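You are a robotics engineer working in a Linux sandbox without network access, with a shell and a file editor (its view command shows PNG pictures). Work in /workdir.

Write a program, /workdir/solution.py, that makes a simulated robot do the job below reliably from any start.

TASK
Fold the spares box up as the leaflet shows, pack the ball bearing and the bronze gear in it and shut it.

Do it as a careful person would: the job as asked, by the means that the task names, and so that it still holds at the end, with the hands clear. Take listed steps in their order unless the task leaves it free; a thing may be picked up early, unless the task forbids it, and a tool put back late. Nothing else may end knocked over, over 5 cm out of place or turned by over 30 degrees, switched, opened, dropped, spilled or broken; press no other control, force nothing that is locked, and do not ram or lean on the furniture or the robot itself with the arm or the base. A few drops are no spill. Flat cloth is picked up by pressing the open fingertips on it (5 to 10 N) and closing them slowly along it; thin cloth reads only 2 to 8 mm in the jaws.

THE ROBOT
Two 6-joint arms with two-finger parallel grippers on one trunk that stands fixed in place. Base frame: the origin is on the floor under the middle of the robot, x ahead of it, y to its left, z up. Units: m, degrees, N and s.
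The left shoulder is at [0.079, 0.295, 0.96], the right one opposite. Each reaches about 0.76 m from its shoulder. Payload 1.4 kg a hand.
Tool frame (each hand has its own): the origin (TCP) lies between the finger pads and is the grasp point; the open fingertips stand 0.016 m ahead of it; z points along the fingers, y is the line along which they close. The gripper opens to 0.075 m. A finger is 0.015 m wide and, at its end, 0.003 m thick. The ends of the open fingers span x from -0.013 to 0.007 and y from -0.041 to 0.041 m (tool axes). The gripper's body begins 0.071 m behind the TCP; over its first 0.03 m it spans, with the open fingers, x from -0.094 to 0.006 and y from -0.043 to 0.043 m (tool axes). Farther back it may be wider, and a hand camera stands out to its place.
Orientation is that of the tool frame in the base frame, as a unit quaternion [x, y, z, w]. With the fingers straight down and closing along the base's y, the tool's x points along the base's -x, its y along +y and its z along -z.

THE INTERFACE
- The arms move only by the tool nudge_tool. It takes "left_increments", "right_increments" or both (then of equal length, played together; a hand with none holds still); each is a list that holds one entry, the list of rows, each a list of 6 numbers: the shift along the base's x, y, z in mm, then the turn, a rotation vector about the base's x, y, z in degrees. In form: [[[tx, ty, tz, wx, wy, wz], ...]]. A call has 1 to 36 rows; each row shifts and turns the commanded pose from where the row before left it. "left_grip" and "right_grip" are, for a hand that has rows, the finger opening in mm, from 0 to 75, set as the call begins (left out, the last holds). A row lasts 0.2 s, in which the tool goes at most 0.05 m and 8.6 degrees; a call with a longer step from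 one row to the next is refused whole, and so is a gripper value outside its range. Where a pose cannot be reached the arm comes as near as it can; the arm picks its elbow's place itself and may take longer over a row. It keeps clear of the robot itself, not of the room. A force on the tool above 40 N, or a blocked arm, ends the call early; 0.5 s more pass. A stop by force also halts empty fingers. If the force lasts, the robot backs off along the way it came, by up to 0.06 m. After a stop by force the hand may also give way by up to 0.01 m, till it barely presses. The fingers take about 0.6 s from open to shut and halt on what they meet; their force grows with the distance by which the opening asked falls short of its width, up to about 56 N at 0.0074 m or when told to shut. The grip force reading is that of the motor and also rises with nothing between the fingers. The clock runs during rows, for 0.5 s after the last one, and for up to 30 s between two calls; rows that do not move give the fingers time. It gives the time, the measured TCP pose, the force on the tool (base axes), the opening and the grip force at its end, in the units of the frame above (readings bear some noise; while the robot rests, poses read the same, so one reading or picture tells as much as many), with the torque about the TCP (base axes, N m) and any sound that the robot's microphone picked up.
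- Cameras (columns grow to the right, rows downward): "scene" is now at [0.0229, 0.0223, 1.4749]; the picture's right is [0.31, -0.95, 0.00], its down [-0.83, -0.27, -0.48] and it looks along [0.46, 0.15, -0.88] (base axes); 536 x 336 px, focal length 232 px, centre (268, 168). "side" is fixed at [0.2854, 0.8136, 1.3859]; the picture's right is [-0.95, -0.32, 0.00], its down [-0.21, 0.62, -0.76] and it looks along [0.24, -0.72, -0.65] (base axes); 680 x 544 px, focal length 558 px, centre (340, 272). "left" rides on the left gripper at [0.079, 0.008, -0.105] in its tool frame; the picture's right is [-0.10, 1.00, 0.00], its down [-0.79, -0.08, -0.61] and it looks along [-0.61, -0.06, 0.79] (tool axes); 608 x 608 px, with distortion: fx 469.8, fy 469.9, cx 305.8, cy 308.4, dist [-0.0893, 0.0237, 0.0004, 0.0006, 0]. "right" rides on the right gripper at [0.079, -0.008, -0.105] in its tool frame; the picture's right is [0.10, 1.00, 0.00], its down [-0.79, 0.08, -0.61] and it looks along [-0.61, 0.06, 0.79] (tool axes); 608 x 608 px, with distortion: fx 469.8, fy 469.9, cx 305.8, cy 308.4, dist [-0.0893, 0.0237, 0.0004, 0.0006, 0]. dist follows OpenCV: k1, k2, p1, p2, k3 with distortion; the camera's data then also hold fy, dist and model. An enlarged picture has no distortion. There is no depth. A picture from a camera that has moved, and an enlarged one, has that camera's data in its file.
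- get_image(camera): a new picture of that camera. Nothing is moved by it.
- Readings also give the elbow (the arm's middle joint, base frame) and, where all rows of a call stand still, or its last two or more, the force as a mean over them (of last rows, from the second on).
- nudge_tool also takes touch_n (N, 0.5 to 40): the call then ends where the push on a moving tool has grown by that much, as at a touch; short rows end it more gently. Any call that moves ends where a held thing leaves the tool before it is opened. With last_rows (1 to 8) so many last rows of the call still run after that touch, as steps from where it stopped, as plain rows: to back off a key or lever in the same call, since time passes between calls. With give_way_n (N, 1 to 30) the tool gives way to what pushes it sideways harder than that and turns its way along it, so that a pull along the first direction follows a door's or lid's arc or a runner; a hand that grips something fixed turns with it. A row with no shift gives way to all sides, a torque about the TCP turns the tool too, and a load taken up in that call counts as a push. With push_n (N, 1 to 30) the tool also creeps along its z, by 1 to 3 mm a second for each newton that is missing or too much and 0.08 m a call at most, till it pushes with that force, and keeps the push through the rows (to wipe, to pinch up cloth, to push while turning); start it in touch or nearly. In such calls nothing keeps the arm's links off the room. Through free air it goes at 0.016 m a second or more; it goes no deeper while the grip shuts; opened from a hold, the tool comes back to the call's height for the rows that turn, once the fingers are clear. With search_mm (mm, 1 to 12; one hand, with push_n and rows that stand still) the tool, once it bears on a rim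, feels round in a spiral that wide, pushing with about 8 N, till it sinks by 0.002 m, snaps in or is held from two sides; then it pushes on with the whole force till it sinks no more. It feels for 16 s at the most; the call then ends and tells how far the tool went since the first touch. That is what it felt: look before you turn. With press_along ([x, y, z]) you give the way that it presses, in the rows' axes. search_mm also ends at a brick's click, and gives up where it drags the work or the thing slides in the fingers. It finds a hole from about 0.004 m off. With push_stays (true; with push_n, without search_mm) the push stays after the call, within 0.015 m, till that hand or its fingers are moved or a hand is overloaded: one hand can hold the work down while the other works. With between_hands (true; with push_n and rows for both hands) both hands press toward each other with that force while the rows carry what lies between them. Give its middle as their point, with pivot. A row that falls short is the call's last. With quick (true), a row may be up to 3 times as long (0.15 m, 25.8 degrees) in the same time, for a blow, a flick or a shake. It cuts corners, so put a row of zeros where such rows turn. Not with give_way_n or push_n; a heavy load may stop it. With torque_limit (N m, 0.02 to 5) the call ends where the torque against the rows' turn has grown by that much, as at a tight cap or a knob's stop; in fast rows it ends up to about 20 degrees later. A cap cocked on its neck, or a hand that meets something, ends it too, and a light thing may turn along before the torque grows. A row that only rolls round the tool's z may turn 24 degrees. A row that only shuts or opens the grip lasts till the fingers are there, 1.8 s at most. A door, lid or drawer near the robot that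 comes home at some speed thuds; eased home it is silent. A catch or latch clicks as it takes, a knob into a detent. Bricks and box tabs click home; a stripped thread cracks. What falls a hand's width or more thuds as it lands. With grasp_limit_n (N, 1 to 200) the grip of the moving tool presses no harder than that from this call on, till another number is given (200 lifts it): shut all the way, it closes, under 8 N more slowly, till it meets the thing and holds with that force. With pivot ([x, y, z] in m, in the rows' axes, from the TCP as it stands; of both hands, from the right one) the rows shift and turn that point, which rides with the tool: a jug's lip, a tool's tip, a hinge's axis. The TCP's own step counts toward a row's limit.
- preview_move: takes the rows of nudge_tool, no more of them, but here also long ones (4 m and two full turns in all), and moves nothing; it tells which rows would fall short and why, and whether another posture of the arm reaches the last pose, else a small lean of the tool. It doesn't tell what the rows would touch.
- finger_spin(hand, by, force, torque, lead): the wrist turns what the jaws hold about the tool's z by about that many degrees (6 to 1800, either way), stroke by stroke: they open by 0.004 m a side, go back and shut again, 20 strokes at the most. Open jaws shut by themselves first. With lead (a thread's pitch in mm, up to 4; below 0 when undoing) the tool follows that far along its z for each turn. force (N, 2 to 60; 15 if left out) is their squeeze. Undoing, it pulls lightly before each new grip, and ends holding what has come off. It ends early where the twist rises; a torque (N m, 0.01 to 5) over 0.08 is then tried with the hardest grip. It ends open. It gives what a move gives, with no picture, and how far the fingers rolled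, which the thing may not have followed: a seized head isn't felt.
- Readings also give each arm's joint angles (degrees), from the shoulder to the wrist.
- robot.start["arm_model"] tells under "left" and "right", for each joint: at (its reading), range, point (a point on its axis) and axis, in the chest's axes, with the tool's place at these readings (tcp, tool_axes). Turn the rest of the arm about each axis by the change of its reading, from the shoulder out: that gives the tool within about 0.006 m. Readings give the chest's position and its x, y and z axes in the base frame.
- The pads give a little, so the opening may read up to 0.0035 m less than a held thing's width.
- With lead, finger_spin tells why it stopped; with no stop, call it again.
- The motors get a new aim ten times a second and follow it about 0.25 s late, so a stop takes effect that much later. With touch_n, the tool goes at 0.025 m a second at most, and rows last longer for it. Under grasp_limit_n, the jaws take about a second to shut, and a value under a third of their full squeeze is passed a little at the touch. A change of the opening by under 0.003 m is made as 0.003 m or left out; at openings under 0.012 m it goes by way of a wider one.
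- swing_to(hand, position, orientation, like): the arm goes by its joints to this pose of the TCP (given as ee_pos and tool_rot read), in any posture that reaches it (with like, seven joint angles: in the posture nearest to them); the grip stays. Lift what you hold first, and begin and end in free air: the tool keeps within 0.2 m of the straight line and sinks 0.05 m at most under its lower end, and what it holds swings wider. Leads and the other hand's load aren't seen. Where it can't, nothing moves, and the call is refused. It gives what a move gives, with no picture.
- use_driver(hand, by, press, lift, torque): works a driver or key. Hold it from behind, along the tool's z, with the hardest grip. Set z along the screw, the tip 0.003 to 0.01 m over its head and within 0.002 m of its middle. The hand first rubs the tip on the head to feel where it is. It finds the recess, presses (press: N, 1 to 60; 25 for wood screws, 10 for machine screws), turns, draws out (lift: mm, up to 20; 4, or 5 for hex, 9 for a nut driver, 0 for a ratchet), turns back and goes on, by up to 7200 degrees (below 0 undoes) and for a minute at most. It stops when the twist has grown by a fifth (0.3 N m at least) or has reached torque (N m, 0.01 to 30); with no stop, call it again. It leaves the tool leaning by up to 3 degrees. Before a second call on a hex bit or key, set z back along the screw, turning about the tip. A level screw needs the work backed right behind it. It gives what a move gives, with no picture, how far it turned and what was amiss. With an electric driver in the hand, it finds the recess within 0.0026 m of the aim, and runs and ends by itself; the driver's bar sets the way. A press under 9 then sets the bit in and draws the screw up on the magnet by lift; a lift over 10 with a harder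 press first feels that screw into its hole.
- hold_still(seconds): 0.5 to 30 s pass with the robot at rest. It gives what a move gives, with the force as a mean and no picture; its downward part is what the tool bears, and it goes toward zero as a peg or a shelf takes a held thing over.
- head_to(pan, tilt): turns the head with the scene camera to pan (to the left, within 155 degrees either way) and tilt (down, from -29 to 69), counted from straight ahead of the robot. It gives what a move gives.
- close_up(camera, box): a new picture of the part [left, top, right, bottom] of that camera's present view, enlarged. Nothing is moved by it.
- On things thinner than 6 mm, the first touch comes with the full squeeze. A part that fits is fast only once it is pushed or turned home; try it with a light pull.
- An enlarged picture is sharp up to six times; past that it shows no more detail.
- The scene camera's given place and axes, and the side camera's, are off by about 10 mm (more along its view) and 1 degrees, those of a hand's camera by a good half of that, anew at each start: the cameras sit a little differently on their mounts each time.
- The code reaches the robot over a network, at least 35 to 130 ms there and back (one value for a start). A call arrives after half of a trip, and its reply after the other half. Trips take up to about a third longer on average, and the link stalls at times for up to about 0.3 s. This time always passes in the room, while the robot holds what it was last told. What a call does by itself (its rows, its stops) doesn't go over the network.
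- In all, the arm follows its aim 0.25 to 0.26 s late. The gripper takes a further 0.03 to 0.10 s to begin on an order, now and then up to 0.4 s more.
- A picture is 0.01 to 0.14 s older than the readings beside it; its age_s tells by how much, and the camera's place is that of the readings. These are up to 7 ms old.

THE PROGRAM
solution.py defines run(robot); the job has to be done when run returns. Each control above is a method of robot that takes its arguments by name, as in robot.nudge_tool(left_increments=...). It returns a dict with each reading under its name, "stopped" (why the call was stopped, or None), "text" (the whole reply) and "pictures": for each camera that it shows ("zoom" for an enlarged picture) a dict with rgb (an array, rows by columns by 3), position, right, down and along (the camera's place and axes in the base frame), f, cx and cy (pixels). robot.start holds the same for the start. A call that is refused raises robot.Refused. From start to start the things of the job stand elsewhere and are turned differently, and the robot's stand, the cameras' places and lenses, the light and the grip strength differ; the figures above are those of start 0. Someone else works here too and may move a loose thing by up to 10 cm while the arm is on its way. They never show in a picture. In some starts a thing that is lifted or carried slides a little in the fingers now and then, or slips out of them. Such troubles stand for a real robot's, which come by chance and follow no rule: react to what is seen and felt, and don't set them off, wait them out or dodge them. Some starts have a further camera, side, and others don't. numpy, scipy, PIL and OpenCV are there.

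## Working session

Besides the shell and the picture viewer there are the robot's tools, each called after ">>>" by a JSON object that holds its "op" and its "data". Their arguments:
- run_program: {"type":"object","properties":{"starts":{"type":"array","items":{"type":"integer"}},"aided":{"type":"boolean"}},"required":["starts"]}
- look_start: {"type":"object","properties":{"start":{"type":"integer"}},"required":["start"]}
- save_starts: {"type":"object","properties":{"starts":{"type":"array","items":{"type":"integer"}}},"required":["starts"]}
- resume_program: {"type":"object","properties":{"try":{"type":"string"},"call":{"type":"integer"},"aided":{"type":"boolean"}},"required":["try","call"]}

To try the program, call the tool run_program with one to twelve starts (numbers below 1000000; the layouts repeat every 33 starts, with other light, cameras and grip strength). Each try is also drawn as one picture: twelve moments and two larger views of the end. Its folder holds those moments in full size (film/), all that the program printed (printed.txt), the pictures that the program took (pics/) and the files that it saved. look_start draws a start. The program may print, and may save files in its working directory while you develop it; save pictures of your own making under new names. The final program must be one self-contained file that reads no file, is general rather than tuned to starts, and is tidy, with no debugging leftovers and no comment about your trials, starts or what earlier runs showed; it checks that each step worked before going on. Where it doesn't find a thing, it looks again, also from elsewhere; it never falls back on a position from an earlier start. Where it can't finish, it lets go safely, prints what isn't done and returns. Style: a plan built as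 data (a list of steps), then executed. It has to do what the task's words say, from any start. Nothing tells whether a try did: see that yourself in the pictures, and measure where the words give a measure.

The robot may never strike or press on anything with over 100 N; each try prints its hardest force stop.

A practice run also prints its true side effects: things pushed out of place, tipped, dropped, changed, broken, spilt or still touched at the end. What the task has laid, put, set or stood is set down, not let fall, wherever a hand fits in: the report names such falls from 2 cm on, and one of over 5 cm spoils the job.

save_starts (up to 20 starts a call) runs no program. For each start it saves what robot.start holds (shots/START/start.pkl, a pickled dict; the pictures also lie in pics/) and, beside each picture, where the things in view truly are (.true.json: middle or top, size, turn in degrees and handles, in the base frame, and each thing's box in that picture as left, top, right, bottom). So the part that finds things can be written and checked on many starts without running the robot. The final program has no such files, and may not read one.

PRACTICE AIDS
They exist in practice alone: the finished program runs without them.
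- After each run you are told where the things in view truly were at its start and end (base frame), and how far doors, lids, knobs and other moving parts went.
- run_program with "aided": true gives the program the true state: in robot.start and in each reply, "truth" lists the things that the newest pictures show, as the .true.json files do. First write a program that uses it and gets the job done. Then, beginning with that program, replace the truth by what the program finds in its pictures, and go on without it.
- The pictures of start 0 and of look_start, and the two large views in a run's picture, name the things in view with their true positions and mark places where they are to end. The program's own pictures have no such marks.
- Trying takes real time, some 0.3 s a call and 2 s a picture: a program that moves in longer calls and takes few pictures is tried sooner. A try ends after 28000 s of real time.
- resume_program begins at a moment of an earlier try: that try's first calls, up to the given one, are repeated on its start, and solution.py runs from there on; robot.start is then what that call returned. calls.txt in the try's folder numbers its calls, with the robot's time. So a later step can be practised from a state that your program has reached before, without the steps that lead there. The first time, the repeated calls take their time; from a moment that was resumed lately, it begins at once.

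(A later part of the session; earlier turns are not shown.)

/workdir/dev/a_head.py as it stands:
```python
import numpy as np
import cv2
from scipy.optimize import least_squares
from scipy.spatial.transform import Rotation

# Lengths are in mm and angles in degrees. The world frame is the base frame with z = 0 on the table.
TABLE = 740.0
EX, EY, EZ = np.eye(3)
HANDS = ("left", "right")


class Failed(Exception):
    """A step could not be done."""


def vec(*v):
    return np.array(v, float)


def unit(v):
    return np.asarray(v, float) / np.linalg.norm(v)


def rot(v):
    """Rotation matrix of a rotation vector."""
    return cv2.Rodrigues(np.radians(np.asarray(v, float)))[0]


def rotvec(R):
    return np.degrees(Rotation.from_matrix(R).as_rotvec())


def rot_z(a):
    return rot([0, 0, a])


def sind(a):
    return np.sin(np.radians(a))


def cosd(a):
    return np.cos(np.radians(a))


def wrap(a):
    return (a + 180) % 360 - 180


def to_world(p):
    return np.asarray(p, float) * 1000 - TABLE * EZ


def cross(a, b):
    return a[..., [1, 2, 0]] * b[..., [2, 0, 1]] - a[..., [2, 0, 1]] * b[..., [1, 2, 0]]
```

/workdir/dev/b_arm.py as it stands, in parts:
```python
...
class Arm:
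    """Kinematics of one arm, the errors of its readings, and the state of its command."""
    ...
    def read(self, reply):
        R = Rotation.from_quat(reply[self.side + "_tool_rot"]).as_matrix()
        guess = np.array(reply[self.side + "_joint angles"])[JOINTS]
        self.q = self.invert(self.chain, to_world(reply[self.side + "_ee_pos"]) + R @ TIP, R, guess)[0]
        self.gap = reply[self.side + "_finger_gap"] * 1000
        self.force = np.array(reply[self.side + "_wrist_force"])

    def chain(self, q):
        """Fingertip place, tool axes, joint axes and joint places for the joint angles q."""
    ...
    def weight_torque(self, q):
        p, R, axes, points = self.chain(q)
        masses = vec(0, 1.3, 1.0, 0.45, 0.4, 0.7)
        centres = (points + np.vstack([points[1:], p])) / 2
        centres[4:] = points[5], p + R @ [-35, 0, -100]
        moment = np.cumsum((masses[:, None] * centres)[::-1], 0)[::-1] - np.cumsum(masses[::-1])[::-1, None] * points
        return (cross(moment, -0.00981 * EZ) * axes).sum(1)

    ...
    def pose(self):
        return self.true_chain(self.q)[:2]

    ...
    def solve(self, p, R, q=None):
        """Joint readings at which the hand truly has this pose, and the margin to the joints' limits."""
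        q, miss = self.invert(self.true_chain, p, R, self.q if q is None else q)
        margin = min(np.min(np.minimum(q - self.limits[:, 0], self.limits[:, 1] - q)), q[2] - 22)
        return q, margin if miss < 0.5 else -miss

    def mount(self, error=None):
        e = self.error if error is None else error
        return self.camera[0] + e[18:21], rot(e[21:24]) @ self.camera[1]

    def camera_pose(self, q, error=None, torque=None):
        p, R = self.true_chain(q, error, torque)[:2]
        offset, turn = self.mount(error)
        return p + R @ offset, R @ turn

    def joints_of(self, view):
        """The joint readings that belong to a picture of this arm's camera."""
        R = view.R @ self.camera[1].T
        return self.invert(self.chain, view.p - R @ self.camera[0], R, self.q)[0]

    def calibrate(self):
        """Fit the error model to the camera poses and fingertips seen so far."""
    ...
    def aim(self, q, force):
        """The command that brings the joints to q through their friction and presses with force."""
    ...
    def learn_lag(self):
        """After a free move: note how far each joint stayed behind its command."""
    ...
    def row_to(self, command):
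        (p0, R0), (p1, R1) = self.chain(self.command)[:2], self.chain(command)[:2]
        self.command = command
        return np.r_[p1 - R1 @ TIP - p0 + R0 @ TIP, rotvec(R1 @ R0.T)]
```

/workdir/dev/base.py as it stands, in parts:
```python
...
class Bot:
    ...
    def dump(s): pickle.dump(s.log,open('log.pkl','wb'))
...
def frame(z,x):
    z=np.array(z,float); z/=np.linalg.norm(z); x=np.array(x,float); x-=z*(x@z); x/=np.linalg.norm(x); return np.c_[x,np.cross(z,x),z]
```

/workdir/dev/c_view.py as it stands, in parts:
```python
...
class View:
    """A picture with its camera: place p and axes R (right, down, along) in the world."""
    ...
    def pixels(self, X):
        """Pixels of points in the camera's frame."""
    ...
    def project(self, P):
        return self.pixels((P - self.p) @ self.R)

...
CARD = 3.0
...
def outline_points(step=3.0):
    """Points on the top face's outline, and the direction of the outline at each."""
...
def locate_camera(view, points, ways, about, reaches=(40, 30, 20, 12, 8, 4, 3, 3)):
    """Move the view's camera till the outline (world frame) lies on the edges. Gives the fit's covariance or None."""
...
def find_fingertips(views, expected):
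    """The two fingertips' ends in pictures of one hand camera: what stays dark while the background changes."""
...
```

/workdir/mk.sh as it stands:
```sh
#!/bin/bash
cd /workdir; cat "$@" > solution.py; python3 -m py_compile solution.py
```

```bash
cd /workdir; cat > an13.py <<'E'
import pickle
for f in 'a_head','b_arm','c_view': exec(open(f'dev/{f}.py').read())
np.set_printoptions(precision=2,suppress=True,linewidth=200)
for s in (3,13):
  L=pickle.load(open(f'runs/006_start{s}/log.pkl','rb'))
  for h in HANDS:
    A=[]
    for l in L:
        if l['cam']!=h: continue
        v=View(l['pic']); st=l['state']; R=Rotation.from_quat(st[h+'_tool_rot']).as_matrix()
        A.append(np.r_[R.T@(v.p-to_world(st[h+'_ee_pos'])),st[h+'_finger_gap']*1e3])
    A=np.array(A); print(A[1:19].mean(0),A[1:19].std(0),A[19:].mean(0),A[19:].std(0))
    d=pickle.load(open(f'shots/{s}/start.pkl','rb')); a=Arm(d,h); print(a.camera[0]+TIP)
    V=[View(l['pic']) for l in L if l['cam']==h]; off,turn=a.mount()
    C=np.array([[6,-38.8,0],[6,38.8,0]]); ex=V[0].pixels((C-off)@turn)
    for sub in (V[1:5],V[5:9],V[9:18]):
        px=find_fingertips(sub,ex); r=least_squares(lambda t:(V[0].pixels((C+t-off)@turn)-px).ravel(),np.zeros(3)); print('   ',px.ravel(),r.x,r.fun)
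E
python3 an13.py
```

```text
[  78.82    7.87 -104.69   74.9 ] [0.15 0.35 0.19 0.  ] [  78.91    7.81 -104.7     0.  ] [0.14 0.39 0.33 0.  ]
[  78.64    7.81 -104.78]
    [169.38 266.25 443.75 241.  ] [ 4.96  0.81 -7.79] [-0.09 -1.03  0.08  0.99]
    [169.38 266.25 443.75 241.  ] [ 4.96  0.81 -7.79] [-0.09 -1.03  0.08  0.99]
    [169.38 266.25 443.75 240.75] [ 4.99  0.81 -7.78] [-0.1  -1.15  0.09  1.11]
[  78.43   -7.63 -103.73   74.9 ] [0.31 0.85 0.3  0.  ] [  78.77   -6.84 -103.77    0.  ] [0.53 0.76 0.08 0.  ]
[  78.     -6.82 -103.85]
    [189.   236.75 439.88 258.75] [-0.34  3.64  4.83] [-0.02  0.28  0.03 -0.29]
    [188.62 235.75 439.88 258.75] [-0.09  3.56  4.69] [-0.06  0.75  0.07 -0.77]
    [189.12 236.5  439.75 258.5 ] [-0.35  3.65  5.  ] [-0.02  0.29  0.03 -0.3 ]
[  78.77    7.39 -104.57   74.9 ] [0.27 0.25 0.15 0.  ] [  78.79    7.66 -104.76    0.  ] [0.48 0.66 0.17 0.  ]
[  78.84    7.31 -104.48]
    [147.5  281.   406.88 260.  ] [-1.52 -9.3  -4.28] [ 0.04  0.44 -0.03 -0.42]
    [147.5  281.25 407.12 260.25] [-1.51 -9.26 -4.43] [ 0.04  0.44 -0.03 -0.43]
    [147.5  281.25 406.88 260.  ] [-1.54 -9.3  -4.31] [ 0.03  0.31 -0.02 -0.3 ]
[  77.97   -8.45 -103.19   74.9 ] [0.87 1.02 0.39 0.  ] [  77.88   -8.25 -103.34    0.  ] [1.11 0.89 0.44 0.  ]
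[  77.34   -8.01 -103.46]
    [169.   246.75 414.38 268.  ] [-5.83 -4.45  6.66] [-0.04  0.52  0.05 -0.53]
    [169.25 246.25 414.25 268.  ] [-5.87 -4.43  6.88] [-0.06  0.77  0.07 -0.79]
    [169.   246.75 414.38 268.  ] [-5.83 -4.45  6.66] [-0.04  0.52  0.05 -0.53]
```

```bash
cd /workdir; cat > dev/d_rig.py <<'E'
# ---------------------------------------------------------------- motion

NO_FORCE = np.zeros(3)


def hand_axes(fingers, x):
    """Tool axes with the fingers along one direction and the camera's side toward another."""
    z = unit(fingers)
    x = unit(x - z * (z @ x))
    return np.c_[x, np.cross(z, x), z]


def down(heading, lean=(0, 0, 0)):
    """Fingers down, their broad back toward this heading; lean is the angle and way by which the wrist leans over."""
    return rot(np.cross(EZ, lean)) @ rot_z(heading) @ np.diag([-1.0, 1, -1])


class Rig:
    """Moves the hands along true poses, and takes pictures."""

    def __init__(self, robot):
        self.robot = robot
        self.arms = {side: Arm(robot.start, side) for side in HANDS}
        self.scene = View(robot.start["pictures"]["scene"])
        self.heard = []

    def send(self, commands, grips=None):
        """Play joint commands, given for each hand as lists of equal length."""
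        rows = {side: [] for side in commands}
        for step in zip(*commands.values()):
            starts = [self.arms[side].command for side in commands]
            whole = np.array([self.arms[side].row_to(q) for side, q in zip(commands, step)])
            parts = int(max(np.linalg.norm(whole[:, :3], axis=1).max() / 45, np.linalg.norm(whole[:, 3:], axis=1).max() / 8)) + 1
            for side, q0, q1 in zip(commands, starts, step):
                self.arms[side].command = q0
                rows[side] += [self.arms[side].row_to(q0 + (q1 - q0) * (i + 1) / parts).tolist() for i in range(parts)]
        for first in range(0, len(rows[side]), 36):
            call = {side + "_increments": [part[first:first + 36]] for side, part in rows.items()}
            call.update({side + "_grip": float(gap) for side, gap in (grips or {}).items()})
            reply = self.robot.nudge_tool(**call)
            self.note(reply)
            if reply["stopped"]:
                for side in commands:
                    arm = self.arms[side]
                    arm.command, arm.wanted, arm.offset, arm.goal = arm.q.copy(), arm.q.copy(), np.zeros(6), None
                raise Failed("a move was stopped: " + str(reply["stopped"]))

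    def note(self, reply):
        for arm in self.arms.values():
            arm.read(reply)
        self.reply = reply

    def move(self, paths, speed=150, grips=None, rest=0):
        """Lead hands through waypoints (place, axes[, force]) together, at this speed in mm/s."""
        commands = {side: [] for side in paths}
        now = {side: self.arms[side].goal or (*self.arms[side].pose(), NO_FORCE) for side in paths}
        steps = {side: [] for side in paths}
        for ways in zip(*paths.values()):
            ways = {side: (*way, NO_FORCE)[:3] for side, way in zip(paths, ways)}
            turns = {side: rotvec(ways[side][1] @ now[side][1].T) for side in paths}
            count = 1 + int(max(max(np.linalg.norm(ways[side][0] - now[side][0]) / (0.2 * speed),
                                    np.linalg.norm(turns[side]) / 7,
                                    np.linalg.norm(ways[side][2] - now[side][2]) / 4) for side in paths))
            for side in paths:
                (p0, R0, f0), (p1, _, f1) = now[side], ways[side]
                for t in np.arange(1, count + 1) / count:
                    guess = steps[side][-1][0] if steps[side] else self.arms[side].wanted
                    q, margin = self.arms[side].solve(p0 + t * (p1 - p0), rot(t * turns[side]) @ R0, guess)
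                    if margin < 2:
                        raise Failed(f"the {side} hand cannot reach {np.round(p1)} {np.round(q)}")
                    steps[side].append((q, f0 + t * (f1 - f0)))
            now = ways
        for side in paths:
            arm = self.arms[side]
            commands[side] = [arm.aim(q, force) for q, force in steps[side]]
            commands[side] += commands[side][-1:] * rest
            arm.goal = now[side]
        self.send(commands, grips)

    def settle(self, *sides, within=0.8):
        """Correct hands that are in free air till they read at their goals."""
        for _ in range(5):
            commands = {}
            for side in sides:
                arm = self.arms[side]
                arm.learn_lag()
                p, R = arm.pose()
                if np.linalg.norm(p - arm.goal[0]) > within or np.linalg.norm(rotvec(R @ arm.goal[1].T)) > max(1, within):
                    commands[side] = [arm.aim(arm.solve(*arm.goal[:2])[0], NO_FORCE)] * 2
            if not commands:
                return
            self.send(commands)

    def go(self, side, *ways, speed=150, grip=None, within=None, rest=0):
        self.move({side: list(ways)}, speed, None if grip is None else {side: grip}, rest)
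        if within:
            self.settle(side, within=within)

    def grip(self, side, gap, rows=3):
        self.send({side: [self.arms[side].command] * rows}, {side: gap})

    def hand_view(self, side):
        """A picture of a hand's camera, placed where the camera truly is."""
        arm = self.arms[side]
        view = View(self.robot.get_image(camera=side)["pictures"][side])
        view.q = arm.joints_of(view)
        view.p, view.R = arm.camera_pose(view.q)
        return view

    def sight(self, side, view, points, ways):
        """Learn the arm's errors from a picture of a known outline."""
        arm = self.arms[side]
        spread = locate_camera(view, points, ways, arm.camera[1].T @ -arm.camera[0])
        if spread is None:
            return False
        spread = 4 * spread + np.diag([0.7 ** 2] * 3 + [0.2 ** 2] * 3)
        arm.sightings.append((view.q, view.p, view.R, np.linalg.cholesky(np.linalg.inv(spread)).T))
        return True

    def sight_fingertips(self, side, views):
        arm = self.arms[side]
        corners = np.array([[6, way * (arm.gap / 2 + 1.4), 0] for way in (-1, 1)])
        offset, turn = arm.mount()
        pixels = find_fingertips(views, views[0].pixels((corners - offset) @ turn))
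        if pixels is not None:
            arm.tips_seen = views[0], corners, pixels
        return pixels is not None


E
cat > dev/x_dbg.py <<'E'
import pickle, copy, os
np.set_printoptions(precision=1, suppress=True, linewidth=200)
LOG=open('log.txt','w')
def log(*a): print(*a,file=LOG,flush=True)
LOC={'spares box':(0,0),'spares box lid':(0,193.2),'spares box inner wall':(0,-150.8),'spares box front wall':(0,-99.1),'spares box back wall':(0,99.2),'spares box lid flap':(0,282.5),'spares box left side':(-99.2,0),'spares box right side':(99.2,0),'spares box wall top':(0,-125.1),'spares box left back ear':(-99,98.7),'spares box right back ear':(99,98.7),'spares box left front ear':(-99,-101.7),'spares box right front ear':(99,-101.7),'spares box left lid wing':(-89,196.2),'spares box right lid wing':(89,196.2)}
def truth_flat(truth):
    T={t['name']:t for t in truth}
    A=np.array([complex(*LOC[k]) for k in LOC if k in T]); B=np.array([complex(*T[k]['centre'][:2]) for k in LOC if k in T])*1000
    yaw=np.angle(((B-B.mean())*np.conj(A-A.mean())).sum()); c=B.mean()-A.mean()*np.exp(1j*yaw)
    return vec(c.real,c.imag,0),np.degrees(yaw)
SHORT={'right side':'RS','left side':'LS','right back ear':'RBE','left back ear':'LBE','right front ear':'RFE','left front ear':'LFE','front wall':'FW','wall top':'TOP','inner wall':'IW','back wall':'BW','lid':'LID','lid flap':'FLAP','right lid wing':'RW','left lid wing':'LW'}
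class Spy:
    """wraps robot: counts calls, keeps truth"""
    def __init__(s,robot,n=0): s.r=robot; s.start=robot.start; s.n=n; s.T={}; s.take(robot.start)
    def take(s,r):
        s.fresh=set()
        for t in r.get('truth') or []: s.T[t['name']]=t; s.fresh.add(t['name'])
        if 'clock' in r: s.clock=r['clock']
        for l in r['text'].split('\n'):
            if any(w in l.lower() for w in('sound','heard','click','thud','microph')): log('   ##',l)
    def __getattr__(s,name):
        def f(**kw):
            r=getattr(s.r,name)(**kw); s.n+=1; s.take(r)
            if r.get('stopped'): log('   ## STOPPED',r['stopped'])
            return r
        return f
    def state(s):
        o=[]
        b=s.T.get('spares box')
        if b: o.append('box %s %s%s%s'%(to_world(b['centre']).round().astype(int).tolist(),b['yaw'],' tilt %s'%b['tilt'] if b['tilt'] else '','' if 'spares box' in s.fresh else '?'))
        for k,v in SHORT.items():
            t=s.T.get('spares box '+k)
            if t and abs(t['now'])>0.5: o.append('%s %.0f%s'%(v,t['now'],'' if 'spares box '+k in s.fresh else '?'))
        return ' '.join(o)
def say(rig,tag,*sides,frame=None):
    o=[]
    for h in sides:
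        a=rig.arms[h]; p,R=a.pose(); e=p-a.goal[0] if a.goal else p*0
        if frame is not None: p=frame[1].T@(p-frame[0]); e=frame[1].T@e
        o.append('%s p%s e%s F%s g%.1f'%(h[0].upper(),p,e,a.force,a.gap))
    log('%3d %5.1f'%(rig.robot.n,rig.robot.clock),tag,*o,rig.robot.state())
def shot(rig,name,P=None,half=150,cam='side'):
    if P is None: p=rig.robot.get_image(camera=cam)['pictures'][cam]
    else:
        v=rig.side if cam=='side' else rig.scene
        u,w=v.project(P); H,W=v.rgb.shape[:2]; hw=half*v.f[0]/((P-v.p)@v.R[:,2]); hh=hw*H/W
        u=np.clip(u,hw,W-hw); w=np.clip(w,hh,H-hh)
        p=rig.robot.close_up(camera=cam,box=[int(u-hw),int(w-hh),int(u+hw),int(w+hh)])['pictures']['zoom']
    cv2.imwrite(name+'.png',np.asarray(p['rgb'])[:,:,::-1]); return p
def save(obj,rig,name):
    r=rig.robot; rig.robot=None
    def strip(o): return o
    import io
    class P(pickle.Pickler):
        def reducer_override(s,o):
            if type(o).__name__ in CLASSES and not isinstance(o,type): return (list,(),None,iter(['@',type(o).__name__,o.__dict__]))
            return NotImplemented
    with open(name+'.pkl','wb') as f: P(f).dump((obj,r.n,r.T))
    rig.robot=r; log('== saved',name,'at call',r.n)
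CLASSES=('Arm','View','Rig','Box','Job')
def load(path,robot):
    obj,n,T=pickle.load(open(path,'rb')); memo={}
    def fix(o):
        if isinstance(o,list) and len(o)==3 and isinstance(o[0],str) and o[0]=='@':
            if id(o) not in memo:
                c=globals()[o[1]]; x=c.__new__(c); memo[id(o)]=x; x.__dict__.update(fix(o[2]))
            return memo[id(o)]
        if isinstance(o,dict): return {k:fix(v) for k,v in o.items()}
        if isinstance(o,list): return [fix(v) for v in o]
        if isinstance(o,tuple): return tuple(fix(v) for v in o)
        return o
    spy=Spy(robot,n); spy.T={**T,**spy.T}
    return fix(obj),spy
E
cat > dev/e4.py <<'E'
def run(robot):
    robot=Spy(robot); rig=Rig(robot); rig.side=View(robot.start['pictures']['side'])
    c,yaw=truth_flat(robot.start['truth']); Rb=rot_z(yaw); P,W=outline_points(); P=c+P@Rb.T; W=W@Rb.T
    home={'left':vec(300,420,190),'right':vec(280,-380,190)}
    rig.move({h:[(home[h],down(0))] for h in HANDS}); rig.settle(*HANDS)
    for h in HANDS:
        a=rig.arms[h]; views=[]; s=-1 if h=='left' else 1
        for dx,dy,z,hd,lean in [(0,0,110,20,(0,0,0)),(-20,60,70,60,(0,0,0)),(10,-70,80,-30,(-15,0,0)),(-30,0,60,90,(0,-15,0)),(0,40,90,0,(-20,-15,0)),(-10,-30,60,-60,(0,10,0)),(20,0,50,30,(10,0,0))]:
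            n0=robot.n
            rig.go(h,(vec(c[0]+dx,c[1]+dy*s,z),down(hd*s,vec(lean[0],lean[1]*s,0)))); e0=a.pose()[0]-a.goal[0]
            rig.settle(h); e1=a.pose()[0]-a.goal[0]
            v=rig.hand_view(h); p0=v.p+v.R@(a.mount()[1].T@-a.mount()[0]); views.append(v); ok=rig.sight(h,v,P,W)
            log(h,robot.n-n0-1,e0,e1,'creep',a.chain(v.q)[0]-a.chain(a.q)[0],ok,'surprise',v.p+v.R@(a.mount()[1].T@-a.mount()[0])-p0)
            if len(views)==3: log('tips',rig.sight_fingertips(h,views))
            a.calibrate(); a.goal=None
        log(np.array2string(a.error,precision=2)); log(a.lag)
        for x,y in[(0,0),(-160,0)]:
            p=c+Rb@[x*np.sign(cosd(yaw)),y,0]
            rig.go(h,(p+20*EZ,down(20*s)),grip=0,within=.8); say(rig,'above',h)
            rig.go(h,(p+(CARD if x==0 else 0)*EZ,down(20*s)),speed=30); say(rig,'touch',h)
            for F in(3,6,12):
                rig.go(h,(a.goal[0],a.goal[1],-F*EZ),rest=2); say(rig,'F%d'%F,h); log('      dq',a.command-a.q-a.offset,'tq',rig.reply[h+'_ft_torque'])
            rig.go(h,a.goal[:2],(p+40*EZ,down(20*s))); say(rig,'up',h)
        rig.go(h,(a.goal[0]+80*EZ,down(20*s)),(home[h],down(0)),within=2)
    save(rig,rig,'cal')
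E
./mk.sh dev/a_head.py dev/b_arm.py dev/c_view.py dev/d_rig.py dev/x_dbg.py dev/e4.py
```

```text
(no output)
```

>>> {"op": "run_program", "data": {"starts": [3], "aided": true}}

```text
start 3: the program crashed; ended at 52 s after 43 calls; force stops 0; side effects: none; picture: runs/007_start3/film.png
truly, at the start (base frame, m): spares box middle [0.451, 0.109, 0.741], turned -8.0 degrees; ball bearing middle [0.644, -0.148, 0.749], turned 109.0 degrees; spares box inside top [0.451, 0.111, 0.743], turned -8.0 degrees; bronze gear middle [0.438, -0.258, 0.748], turned 37.0 degrees; spares box inner wall middle [0.431, -0.04, 0.741], turned to 0.0 degrees (shut 90.0, open 0.0); priming bung middle [0.38, 0.705, 0.756], turned -90.0 degrees; black thumb nut middle [0.445, 0.673, 0.747], turned -90.0 degrees; spares box wall top middle [0.435, -0.015, 0.741], turned to -0.0 degrees (shut 90.0, open 0.0); spares box lid flap middle [0.489, 0.389, 0.741], turned to 0.0 degrees (shut 90.0, open 0.0); spares box left lid wing middle [0.389, 0.315, 0.741], turned to 0.0 degrees (shut 90.0, open 0.0); spares box front wall middle [0.438, 0.011, 0.741], turned to -0.0 degrees (shut 90.0, open 0.0); spares box left front ear middle [0.34, 0.021, 0.741], turned to -0.0 degrees (shut 90.0, open 0.0); black thumb nut middle [0.445, 0.735, 0.747], turned -90.0 degrees; spares box right front ear middle [0.536, -0.005, 0.741], turned to -0.0 degrees (shut 90.0, open 0.0); pump vane middle [0.515, 0.71, 0.758], turned 0.0 degrees; spares box lid middle [0.477, 0.301, 0.741], turned to 0.0 degrees (shut 90.0, open 0.0)
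truly, at the end (base frame, m): spares box middle [0.451, 0.109, 0.741], turned -8.0 degrees; ball bearing middle [0.644, -0.148, 0.749], turned 109.0 degrees; spares box inside top [0.451, 0.111, 0.743], turned -8.0 degrees; bronze gear middle [0.438, -0.258, 0.748], turned 37.0 degrees; spares box back wall middle [0.464, 0.207, 0.741], turned to -0.0 degrees (shut 90.0, open 0.0); spares box left side middle [0.353, 0.122, 0.741], turned to 0.0 degrees (shut 90.0, open 0.0); spares box left back ear middle [0.366, 0.22, 0.741], turned to 0.0 degrees (shut 90.0, open 0.0); spares box right side middle [0.55, 0.096, 0.741], turned to 0.0 degrees (shut 90.0, open 0.0); spares box front wall middle [0.438, 0.011, 0.741], turned to -0.0 degrees (shut 90.0, open 0.0); spares box right back ear middle [0.562, 0.194, 0.741], turned to 0.0 degrees (shut 90.0, open 0.0); spares box wall top middle [0.435, -0.015, 0.741], turned to -0.0 degrees (shut 90.0, open 0.0); spares box left front ear middle [0.34, 0.021, 0.741], turned to -0.0 degrees (shut 90.0, open 0.0); spares box lid middle [0.477, 0.301, 0.741], turned to 0.0 degrees (shut 90.0, open 0.0); spares box right front ear middle [0.536, -0.005, 0.741], turned to -0.0 degrees (shut 90.0, open 0.0); spares box inner wall middle [0.431, -0.04, 0.741], turned to 0.0 degrees (shut 90.0, open 0.0); spares box left lid wing middle [0.389, 0.315, 0.741], turned to 0.0 degrees (shut 90.0, open 0.0)
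truly, parts that move: spares box inner wall turns from 90 (shut) to 0 (open) degrees: 0 at the start, 0 to 0 on the way, 0 at the end; spares box wall top turns from 90 (shut) to 0 (open) degrees: -0 at the start, -0 to -0 on the way, -0 at the end; spares box lid flap turns from 90 (shut) to 0 (open) degrees: 0 at the start, 0 to 0 on the way, 0 at the end; spares box left lid wing turns from 90 (shut) to 0 (open) degrees: 0 at the start, 0 to 0 on the way, 0 at the end; spares box front wall turns from 90 (shut) to 0 (open) degrees: -0 at the start, -0 to -0 on the way, -0 at the end; spares box left front ear turns from 90 (shut) to 0 (open) degrees: -0 at the start, -0 to -0 on the way, -0 at the end; spares box right front ear turns from 90 (shut) to 0 (open) degrees: -0 at the start, -0 to -0 on the way, -0 at the end; spares box lid turns from 90 (shut) to 0 (open) degrees: 0 at the start, 0 to 0 on the way, 0 at the end
Traceback (most recent call last):
  File "solution.py", line 549, in run
    rig.go(h,(vec(c[0]+dx,c[1]+dy*s,z),down(hd*s,vec(lean[0],lean[1]*s,0)))); e0=a.pose()[0]-a.goal[0]
    ~~~~~~^^^^^^^^^^^^^^^^^^^^^^^^^^^^^^^^^^^^^^^^^^^^^^^^^^^^^^^^^^^^^^^^^^
  File "solution.py", line 432, in go
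    self.move({side: list(ways)}, speed, None if grip is None else {side: grip}, rest)
    ~~~~~~~~~^^^^^^^^^^^^^^^^^^^^^^^^^^^^^^^^^^^^^^^^^^^^^^^^^^^^^^^^^^^^^^^^^^^^^^^^^
  File "solution.py", line 407, in move
    raise Failed(f"the {side} hand cannot reach {np.round(p1)} {np.round(q)}")
<run_path>.Failed: the left hand cannot reach [471. 109.  50.] [22. 78. 22. 88. 83. -1.]
```

```bash
cd /workdir; cat $(ls -d runs/* | tail -1)/log.txt | cut -c1-170
```

```text
left 6 [ 2.4 -2.4  1.5] [-3.9  2.  -3. ] creep [-0.2 -0.  -0.2] True surprise [  6.4  -4.1 -14.5]
left 6 [-2.6  4.5 -2.3] [-0.3  1.4 -2.1] creep [-0.1  0.3 -0.3] True surprise [-1.2  0.2  1.7]
left 2 [ 0.9 -2.3 -1.7] [ 0.2 -0.5 -0.6] creep [ 0.1 -0.5 -0.4] True surprise [-2.1  3.  -0. ]
tips True
left 6 [-3.   4.1 10.4] [-0.7  0.6 -0.8] creep [ 0.4  0.5 -0.5] True surprise [0.9 1.4 2. ]
left 6 [-1.9 -2.3  0.5] [ 1.3  1.7 -0.1] creep [-0.3 -0.1 -0.1] True surprise [1.6 0.2 0.9]
left 5 [ 4.1 -1.5 -0.1] [ 0.1  0.1 -0.4] creep [ 0.2 -0.5 -0.2] True surprise [-1.8 -1.2  0.3]
```

```bash
cd /workdir; cat > dev/e5.py <<'E'
def run(robot):
    robot=Spy(robot); rig=Rig(robot)
    rig.move({'left':[(vec(400,200,110),down(0))],'right':[(vec(400,-100,110),down(0,vec(-10,-10,0)))]})
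    D=[]
    def rec(): D.append([np.r_[a.command,a.q,robot.clock] for a in rig.arms.values()])
    rec()
    for i in range(3): rig.send({h:[a.command] for h,a in rig.arms.items()}); rec()
    for st,n in((0.25,18),(-0.25,30),(0.6,12),(-0.6,12),(3,2),(-3,2),(1.5,4)):
        for i in range(n):
            rig.send({h:[a.command+st*vec(.4,1,1,.7,1,1)] for h,a in rig.arms.items()}); rec()
        for i in range(2): rig.send({h:[a.command]*2 for h,a in rig.arms.items()}); rec()
    pickle.dump(np.array(D),open('d.pkl','wb'))
E
./mk.sh dev/a_head.py dev/b_arm.py dev/c_view.py dev/d_rig.py dev/x_dbg.py dev/e5.py
cat > plot.py <<'E'
import numpy as np, cv2
def plot(series,W=520,H=200,title=''):
    im=np.full((H,W,3),255,np.uint8); lo=min(np.min(s) for s in series); hi=max(np.max(s) for s in series)+1e-6
    for g in np.arange(np.ceil(lo),hi,1 if hi-lo<15 else 10): y=int(H-8-(g-lo)/(hi-lo)*(H-16)); im[y]=200 if g else 120
    for s,c in zip(series,[(255,0,0),(0,0,255),(0,150,0),(0,0,0)]):
        P=np.c_[np.linspace(5,W-5,len(s)),H-8-(np.array(s)-lo)/(hi-lo)*(H-16)].astype(int)
        cv2.polylines(im,[P],False,c,1)
        for p in P: cv2.circle(im,tuple(p),1,c,-1)
    cv2.putText(im,title,(5,14),0,.45,(0,0,0)); return im
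E
```

```text
(no output)
```

>>> {"op": "run_program", "data": {"starts": [3]}}

```text
start 3: the program ran to its end; ended at 85 s after 98 calls; force stops 0; side effects: none; picture: runs/008_start3/film.png
truly, at the start (base frame, m): spares box middle [0.451, 0.109, 0.741], turned -8.0 degrees; ball bearing middle [0.644, -0.148, 0.749], turned 109.0 degrees; spares box inside top [0.451, 0.111, 0.743], turned -8.0 degrees; bronze gear middle [0.438, -0.258, 0.748], turned 37.0 degrees; spares box inner wall middle [0.431, -0.04, 0.741], turned to 0.0 degrees (shut 90.0, open 0.0); priming bung middle [0.38, 0.705, 0.756], turned -90.0 degrees; black thumb nut middle [0.445, 0.673, 0.747], turned -90.0 degrees; spares box wall top middle [0.435, -0.015, 0.741], turned to -0.0 degrees (shut 90.0, open 0.0); spares box lid flap middle [0.489, 0.389, 0.741], turned to 0.0 degrees (shut 90.0, open 0.0); spares box left lid wing middle [0.389, 0.315, 0.741], turned to 0.0 degrees (shut 90.0, open 0.0); spares box front wall middle [0.438, 0.011, 0.741], turned to -0.0 degrees (shut 90.0, open 0.0); spares box left front ear middle [0.34, 0.021, 0.741], turned to -0.0 degrees (shut 90.0, open 0.0); black thumb nut middle [0.445, 0.735, 0.747], turned -90.0 degrees; spares box right front ear middle [0.536, -0.005, 0.741], turned to -0.0 degrees (shut 90.0, open 0.0); pump vane middle [0.515, 0.71, 0.758], turned 0.0 degrees; spares box lid middle [0.477, 0.301, 0.741], turned to 0.0 degrees (shut 90.0, open 0.0)
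truly, at the end (base frame, m): spares box middle [0.451, 0.109, 0.741], turned -8.0 degrees; ball bearing middle [0.644, -0.148, 0.749], turned 109.0 degrees; spares box inside top [0.451, 0.111, 0.743], turned -8.0 degrees; bronze gear middle [0.438, -0.258, 0.748], turned 37.0 degrees; spares box left back ear middle [0.366, 0.22, 0.741], turned to 0.0 degrees (shut 90.0, open 0.0); spares box inner wall middle [0.431, -0.04, 0.741], turned to 0.0 degrees (shut 90.0, open 0.0); spares box back wall middle [0.464, 0.207, 0.741], turned to -0.0 degrees (shut 90.0, open 0.0); spares box left side middle [0.353, 0.122, 0.741], turned to 0.0 degrees (shut 90.0, open 0.0); spares box wall top middle [0.435, -0.015, 0.741], turned to -0.0 degrees (shut 90.0, open 0.0); spares box left lid wing middle [0.389, 0.315, 0.741], turned to 0.0 degrees (shut 90.0, open 0.0); spares box left front ear middle [0.34, 0.021, 0.741], turned to -0.0 degrees (shut 90.0, open 0.0); spares box front wall middle [0.438, 0.011, 0.741], turned to -0.0 degrees (shut 90.0, open 0.0); spares box lid middle [0.477, 0.301, 0.741], turned to 0.0 degrees (shut 90.0, open 0.0); spares box right back ear middle [0.562, 0.194, 0.741], turned to 0.0 degrees (shut 90.0, open 0.0); spares box right front ear middle [0.536, -0.005, 0.741], turned to -0.0 degrees (shut 90.0, open 0.0); spares box right side middle [0.55, 0.096, 0.741], turned to 0.0 degrees (shut 90.0, open 0.0)
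truly, parts that move: spares box inner wall turns from 90 (shut) to 0 (open) degrees: 0 at the start, 0 to 0 on the way, 0 at the end; spares box wall top turns from 90 (shut) to 0 (open) degrees: -0 at the start, -0 to -0 on the way, -0 at the end; spares box lid flap turns from 90 (shut) to 0 (open) degrees: 0 at the start, 0 to 0 on the way, 0 at the end; spares box left lid wing turns from 90 (shut) to 0 (open) degrees: 0 at the start, 0 to 0 on the way, 0 at the end; spares box front wall turns from 90 (shut) to 0 (open) degrees: -0 at the start, -0 to -0 on the way, -0 at the end; spares box left front ear turns from 90 (shut) to 0 (open) degrees: -0 at the start, -0 to -0 on the way, -0 at the end; spares box right front ear turns from 90 (shut) to 0 (open) degrees: -0 at the start, -0 to -0 on the way, -0 at the end; spares box lid turns from 90 (shut) to 0 (open) degrees: 0 at the start, 0 to 0 on the way, 0 at the end
```

```bash
cd /workdir; python3 - <<'E'
from plot import *
import pickle,glob
D=pickle.load(open(sorted(glob.glob('runs/*'))[-1]+'/d.pkl','rb'))
cv2.imwrite('pics/m.png',np.vstack([np.hstack([plot([D[:,h,j]-D[0,h,j],D[:,h,6+j]-D[0,h,j],D[:,h,j]-D[:,h,6+j]],W=650,H=190,title=f'h{h} J{j+1}') for h in range(2)]) for j in range(6)]))
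E
```

```text
(no output)
```

View /workdir/pics/m.png

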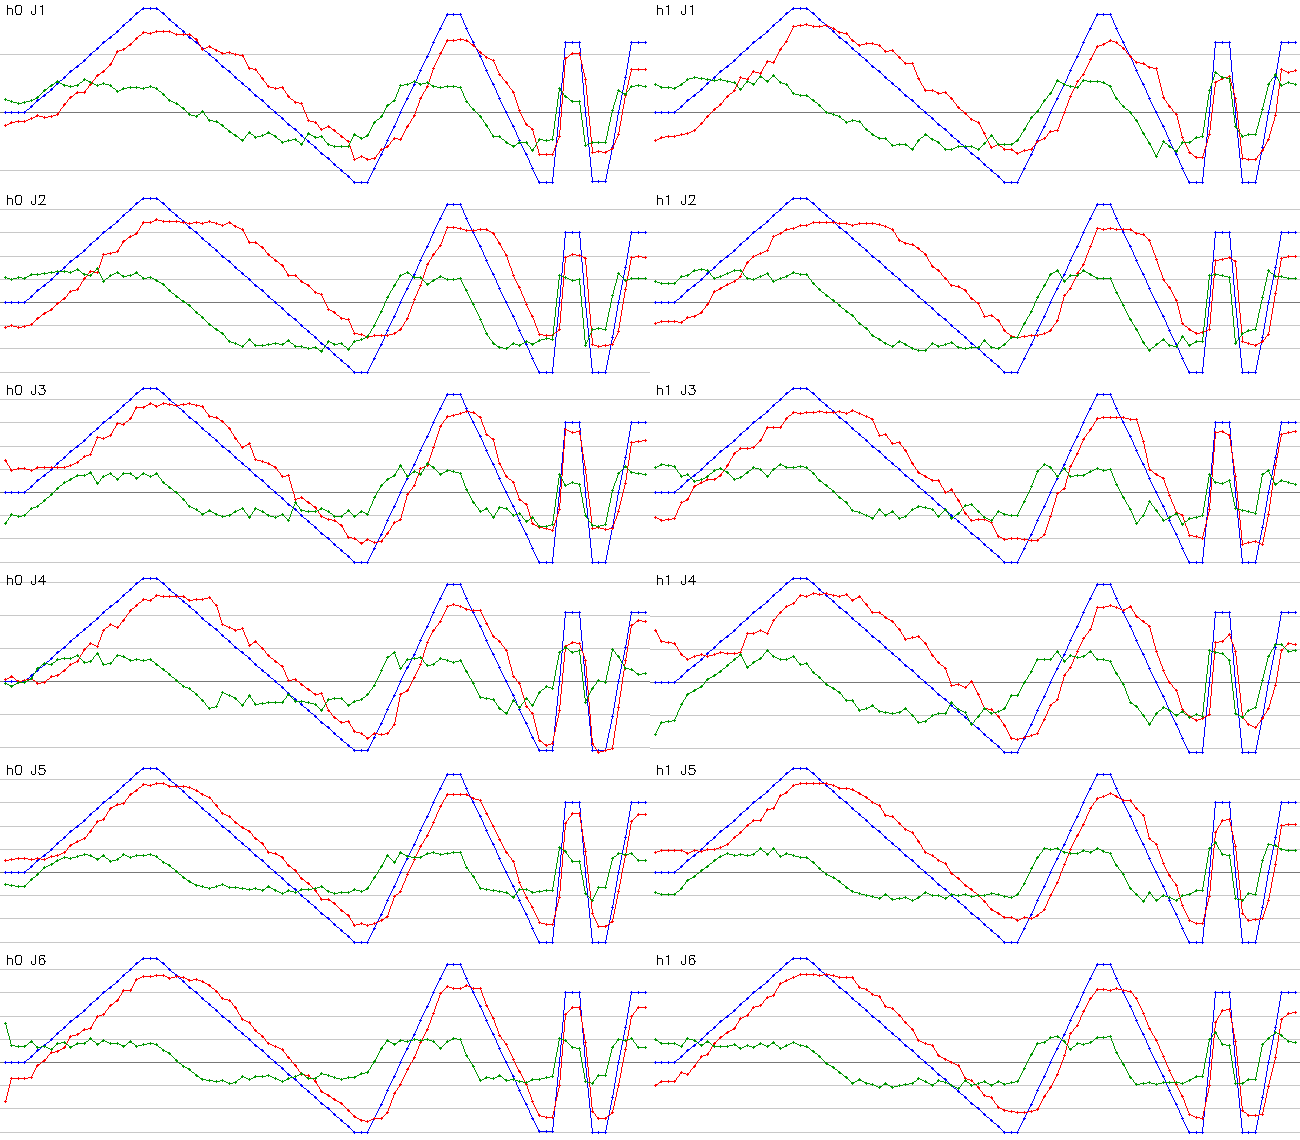

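```bash
cd /workdir; cat > an14.py <<'E'
import pickle
for f in 'a_head','b_arm','c_view': exec(open(f'dev/{f}.py').read())
np.set_printoptions(precision=2,suppress=True,linewidth=200)
for s in (3,13):
  L=pickle.load(open(f'runs/006_start{s}/log.pkl','rb')); d=pickle.load(open(f'shots/{s}/start.pkl','rb'))
  for h in HANDS:
    a=Arm(d,h); A=[]
    for l in L:
        if l['cam']!=h: continue
        st=l['state']; a.read(st); qj=np.array(st[h+'_joint angles'])[JOINTS]; v=View(l['pic']); qv=a.joints_of(v)
        A.append(np.r_[a.chain(qj)[0]-a.chain(a.q)[0],qj-a.q,qv-a.q])
    A=np.array(A); print(s,h,A.mean(0),'\n      ',A.std(0))
E
python3 an14.py
```

```text
3 left [-0.2   0.01  0.02  0.01 -0.05  0.08 -0.04 -0.    0.   -0.01 -0.01  0.03 -0.04  0.02  0.02] 
       [0.26 0.21 0.26 0.03 0.07 0.11 0.08 0.04 0.05 0.05 0.06 0.1  0.09 0.06 0.09]
3 right [-0.16 -0.04 -0.04  0.01  0.01 -0.02  0.02  0.01  0.02 -0.04 -0.07  0.18 -0.12 -0.01 -0.04] 
       [0.3  0.26 0.31 0.04 0.13 0.28 0.17 0.04 0.05 0.11 0.33 0.68 0.35 0.05 0.21]
13 left [ 0.1  -0.06 -0.19 -0.    0.03 -0.01 -0.02  0.   -0.01 -0.01  0.04 -0.11  0.08 -0.02  0.  ] 
       [0.28 0.24 0.29 0.04 0.08 0.12 0.1  0.06 0.06 0.04 0.09 0.15 0.11 0.06 0.07]
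13 right [ 0.23 -0.13 -0.28 -0.02  0.05 -0.03 -0.01  0.01 -0.02 -0.08 -0.    0.07 -0.06 -0.02 -0.1 ] 
       [0.2  0.2  0.19 0.03 0.07 0.13 0.11 0.05 0.05 0.14 0.18 0.33 0.19 0.09 0.2 ]
```

```bash
cd /workdir; cat > an15.py <<'E'
import pickle
for f in 'a_head','b_arm','c_view': exec(open(f'dev/{f}.py').read())
np.set_printoptions(precision=2,suppress=True,linewidth=200)
res=pickle.load(open('calib.pkl','rb'))
for s in (3,13):
  d=pickle.load(open(f'shots/{s}/start.pkl','rb'))
  for h in HANDS:
   for mode in('read','cam'):
    a=Arm(d,h); D=[r for r in res if r['run'].endswith(f'start{s}') and r['h']==h]
    for r in D:
        a.read(r['st']); q=a.q
        if mode=='cam':
            class V: p=to_world(r['cp']); R=r['cR']
            q=a.joints_of(V)
        a.sightings.append((q,to_world(r['pt']),r['Rt'],np.diag([1/.8]*3+[1/.2]*3)))
    a.calibrate(); a.calibrate(); E=[]
    lever=a.camera[1].T@-a.camera[0]
    for q,p,R,_ in a.sightings:
        pc,Rc=a.camera_pose(q); E.append(np.r_[pc+Rc@lever-p-R@lever,rotvec(Rc@R.T)])
    print(s,h,mode,np.std(E,0),a.error[6:18])
E
python3 an15.py
```

```text
3 left read [0.5  0.97 0.55 0.12 0.2  0.22] [-0.    0.06  0.13  0.61  1.04  0.52  0.15 -4.67 -5.01 -0.35 -1.36 -0.54]
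3 left cam [0.6  0.95 0.62 0.12 0.2  0.22] [ 0.    0.06  0.11  0.66  1.13  0.53 -0.33 -4.69 -4.81 -0.35 -1.34 -0.54]
3 right read [0.92 0.79 0.77 0.11 0.17 0.23] [ 0.   -0.01  0.13  0.36  0.96  0.6   0.93  0.26 -2.51 -0.13 -1.48  0.37]
3 right cam [0.93 0.76 0.63 0.12 0.19 0.3 ] [-0.   -0.01  0.11  0.4   1.01  0.61 -0.24  0.19 -1.75 -0.19 -1.46  0.32]
13 left read [0.86 1.17 0.65 0.13 0.24 0.22] [ 0.    0.03  0.12  0.84  1.17  0.6   4.47 -2.19 -3.98  0.16 -1.49 -0.14]
13 left cam [0.85 1.18 0.65 0.15 0.22 0.21] [-0.    0.03  0.16  0.9   1.15  0.59  4.31 -1.94 -3.69  0.13 -1.53 -0.14]
13 right read [0.82 1.01 0.65 0.14 0.2  0.19] [ 0.    0.01 -0.05  0.65  1.14  0.52  6.3   2.8  -1.81  0.14 -1.04  0.08]
13 right cam [0.85 1.01 0.69 0.15 0.19 0.2 ] [-0.    0.01 -0.04  0.65  1.21  0.52  4.4   3.15 -0.6   0.12 -1.03  0.09]
```

```bash
cd /workdir; cat > an16.py <<'E'
import pickle
for f in 'a_head','b_arm','c_view': exec(open(f'dev/{f}.py').read())
np.set_printoptions(precision=2,suppress=True,linewidth=200)
res=pickle.load(open('calib.pkl','rb'))
for s in (3,13):
  d=pickle.load(open(f'shots/{s}/start.pkl','rb')); L=pickle.load(open(f'runs/006_start{s}/log.pkl','rb'))
  for h in HANDS:
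    a=Arm(d,h); D=[r for r in res if r['run'].endswith(f'start{s}') and r['h']==h and r['n'] not in(0,23)]
    lever=a.camera[1].T@-a.camera[0]
    for r in D:
        a.read(r['st']); q=a.q; r['q']=q; r['dq']=q-np.array(L[r['n']-1]['state'][h+'_joint angles'])[JOINTS]
        pc,Rc=a.camera_pose(q,np.zeros(24)); p,R,A,P=a.chain(q); r['tR']=R; r['p']=p
        r['e']=np.r_[to_world(r['pt'])+r['Rt']@lever-pc-Rc@lever,rotvec(r['Rt']@Rc.T)]
        r['J']=np.vstack([np.cross(A,p-P).T*np.pi/180,A.T]); r['g']=a.weight_torque(q); r['A']=A; r['P']=P
    qm=np.mean([r['q'] for r in D],0)
    for name in('base','dir','scale','sign','tiprot','axes'):
        A=[];B=[]
        for r in D:
            T=np.zeros((6,6)); T[:3,:3]=r['tR']; T[3:,3:]=r['tR']
            Tb=np.eye(6); Tb[:3,3:]=np.cross(np.eye(3),r['p']-a.points[0]).T*np.pi/180
            cols=[r['J'],T,r['J']*r['g'],Tb]; pri=[2]*6+[6]*3+[1]*3+[.1,.3,.3,1,1,1]+[5]*3+[1]*3
            if name=='dir': cols.append(r['J']*np.tanh(r['dq']/2)); pri+=[.5]*6
            if name=='scale': cols.append(r['J']*(r['q']-qm)/100); pri+=[3]*6
            if name=='sign': cols.append(r['J']*np.tanh(r['g']/.05)); pri+=[.5]*6
            if name=='tiprot': cols.append(np.vstack([np.zeros((3,6)),r['A'].T])); pri+=[2]*6
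            if name=='axes': 
                cols.append(np.vstack([r['A'].T,np.zeros((3,6))])); pri+=[3]*6
            A.append(np.hstack(cols)); B.append(r['e'])
        W=np.array([1/.6]*3+[1/.15]*3); A=np.array(A);B=np.array(B)
        Aw=(A*W[None,:,None]).reshape(-1,A.shape[2]); x=np.linalg.solve(Aw.T@Aw+np.diag(1/np.array(pri)**2),Aw.T@(B*W).ravel())
        e=B-A@x
        print(s,h,name.ljust(7),'rms',np.sqrt((e**2).mean(0)),'x',x[-6:])
E
python3 an16.py
```

```text
3 left base    rms [0.49 0.91 0.61 0.12 0.2  0.23] x [ 1.46 -5.61 -7.16 -0.49 -1.62 -0.14]
3 left dir     rms [0.44 0.65 0.52 0.1  0.18 0.14] x [-0.12 -0.08 -0.04 -0.09 -0.12 -0.15]
3 left scale   rms [0.49 0.81 0.59 0.11 0.2  0.23] x [-0.95 -0.92 -0.26 -1.26 -1.25 -0.05]
3 left sign    rms [0.47 0.9  0.62 0.11 0.21 0.22] x [ 0.   -0.05  0.05  0.03  0.01  0.1 ]
3 left tiprot  rms [0.51 0.82 0.6  0.1  0.2  0.22] x [-0.36 -0.28 -0.28 -0.28  0.17 -0.35]
3 left axes    rms [0.49 0.85 0.59 0.11 0.2  0.23] x [ 1.59 -0.33 -0.33 -0.33 -3.2  -0.81]
3 right base    rms [0.93 0.78 0.77 0.11 0.16 0.23] x [ 0.77  0.02 -2.85 -0.16 -1.54  0.11]
3 right dir     rms [0.67 0.42 0.75 0.1  0.15 0.1 ] x [-0.15 -0.04  0.01 -0.04 -0.04 -0.09]
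3 right scale   rms [0.9  0.68 0.72 0.11 0.15 0.21] x [-1.73  0.7   0.94  1.24 -1.06 -0.09]
3 right sign    rms [0.87 0.76 0.78 0.1  0.16 0.22] x [0.   0.02 0.02 0.26 0.08 0.38]
3 right tiprot  rms [0.9  0.78 0.73 0.11 0.15 0.23] x [-0.11 -0.11 -0.11 -0.11 -0.52  1.55]
3 right axes    rms [0.9  0.75 0.78 0.11 0.16 0.23] x [-0.45 -0.51 -0.51 -0.51  2.04 -1.21]
13 left base    rms [0.85 1.16 0.67 0.14 0.24 0.23] x [ 4.2  -2.45 -4.73  0.08 -1.61 -0.03]
13 left dir     rms [0.59 0.69 0.66 0.13 0.23 0.09] x [-0.2  -0.05 -0.01 -0.01 -0.09 -0.12]
13 left scale   rms [0.77 1.05 0.62 0.14 0.22 0.22] x [-1.75  0.26 -0.86 -1.07 -0.74  0.01]
13 left sign    rms [0.84 1.16 0.67 0.15 0.22 0.21] x [0.   0.02 0.   0.04 0.14 0.38]
13 left tiprot  rms [0.86 1.12 0.68 0.13 0.24 0.23] x [ 0.11 -0.13 -0.13 -0.13  0.31  0.47]
13 left axes    rms [0.81 1.17 0.69 0.14 0.24 0.22] x [ 1.28  0.49  0.49  0.49 -0.53 -0.6 ]
13 right base    rms [0.82 0.99 0.72 0.14 0.19 0.19] x [ 6.28  3.37 -4.58  0.1  -0.94  0.01]
13 right dir     rms [0.54 0.7  0.78 0.1  0.17 0.1 ] x [-0.15 -0.02  0.04 -0.07 -0.14 -0.08]
13 right scale   rms [0.86 0.8  0.73 0.14 0.18 0.17] x [-1.31 -0.13 -0.46 -0.92 -2.04 -0.18]
13 right sign    rms [0.78 0.99 0.7  0.13 0.18 0.19] x [ 0.   -0.02  0.08  0.22  0.06  0.19]
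13 right tiprot  rms [0.82 0.94 0.73 0.13 0.19 0.19] x [-0.28 -0.17 -0.17 -0.17  0.05 -1.48]
13 right axes    rms [0.8  0.9  0.73 0.14 0.19 0.19] x [-1.04  1.41  1.41  1.41  0.68 -1.36]
```

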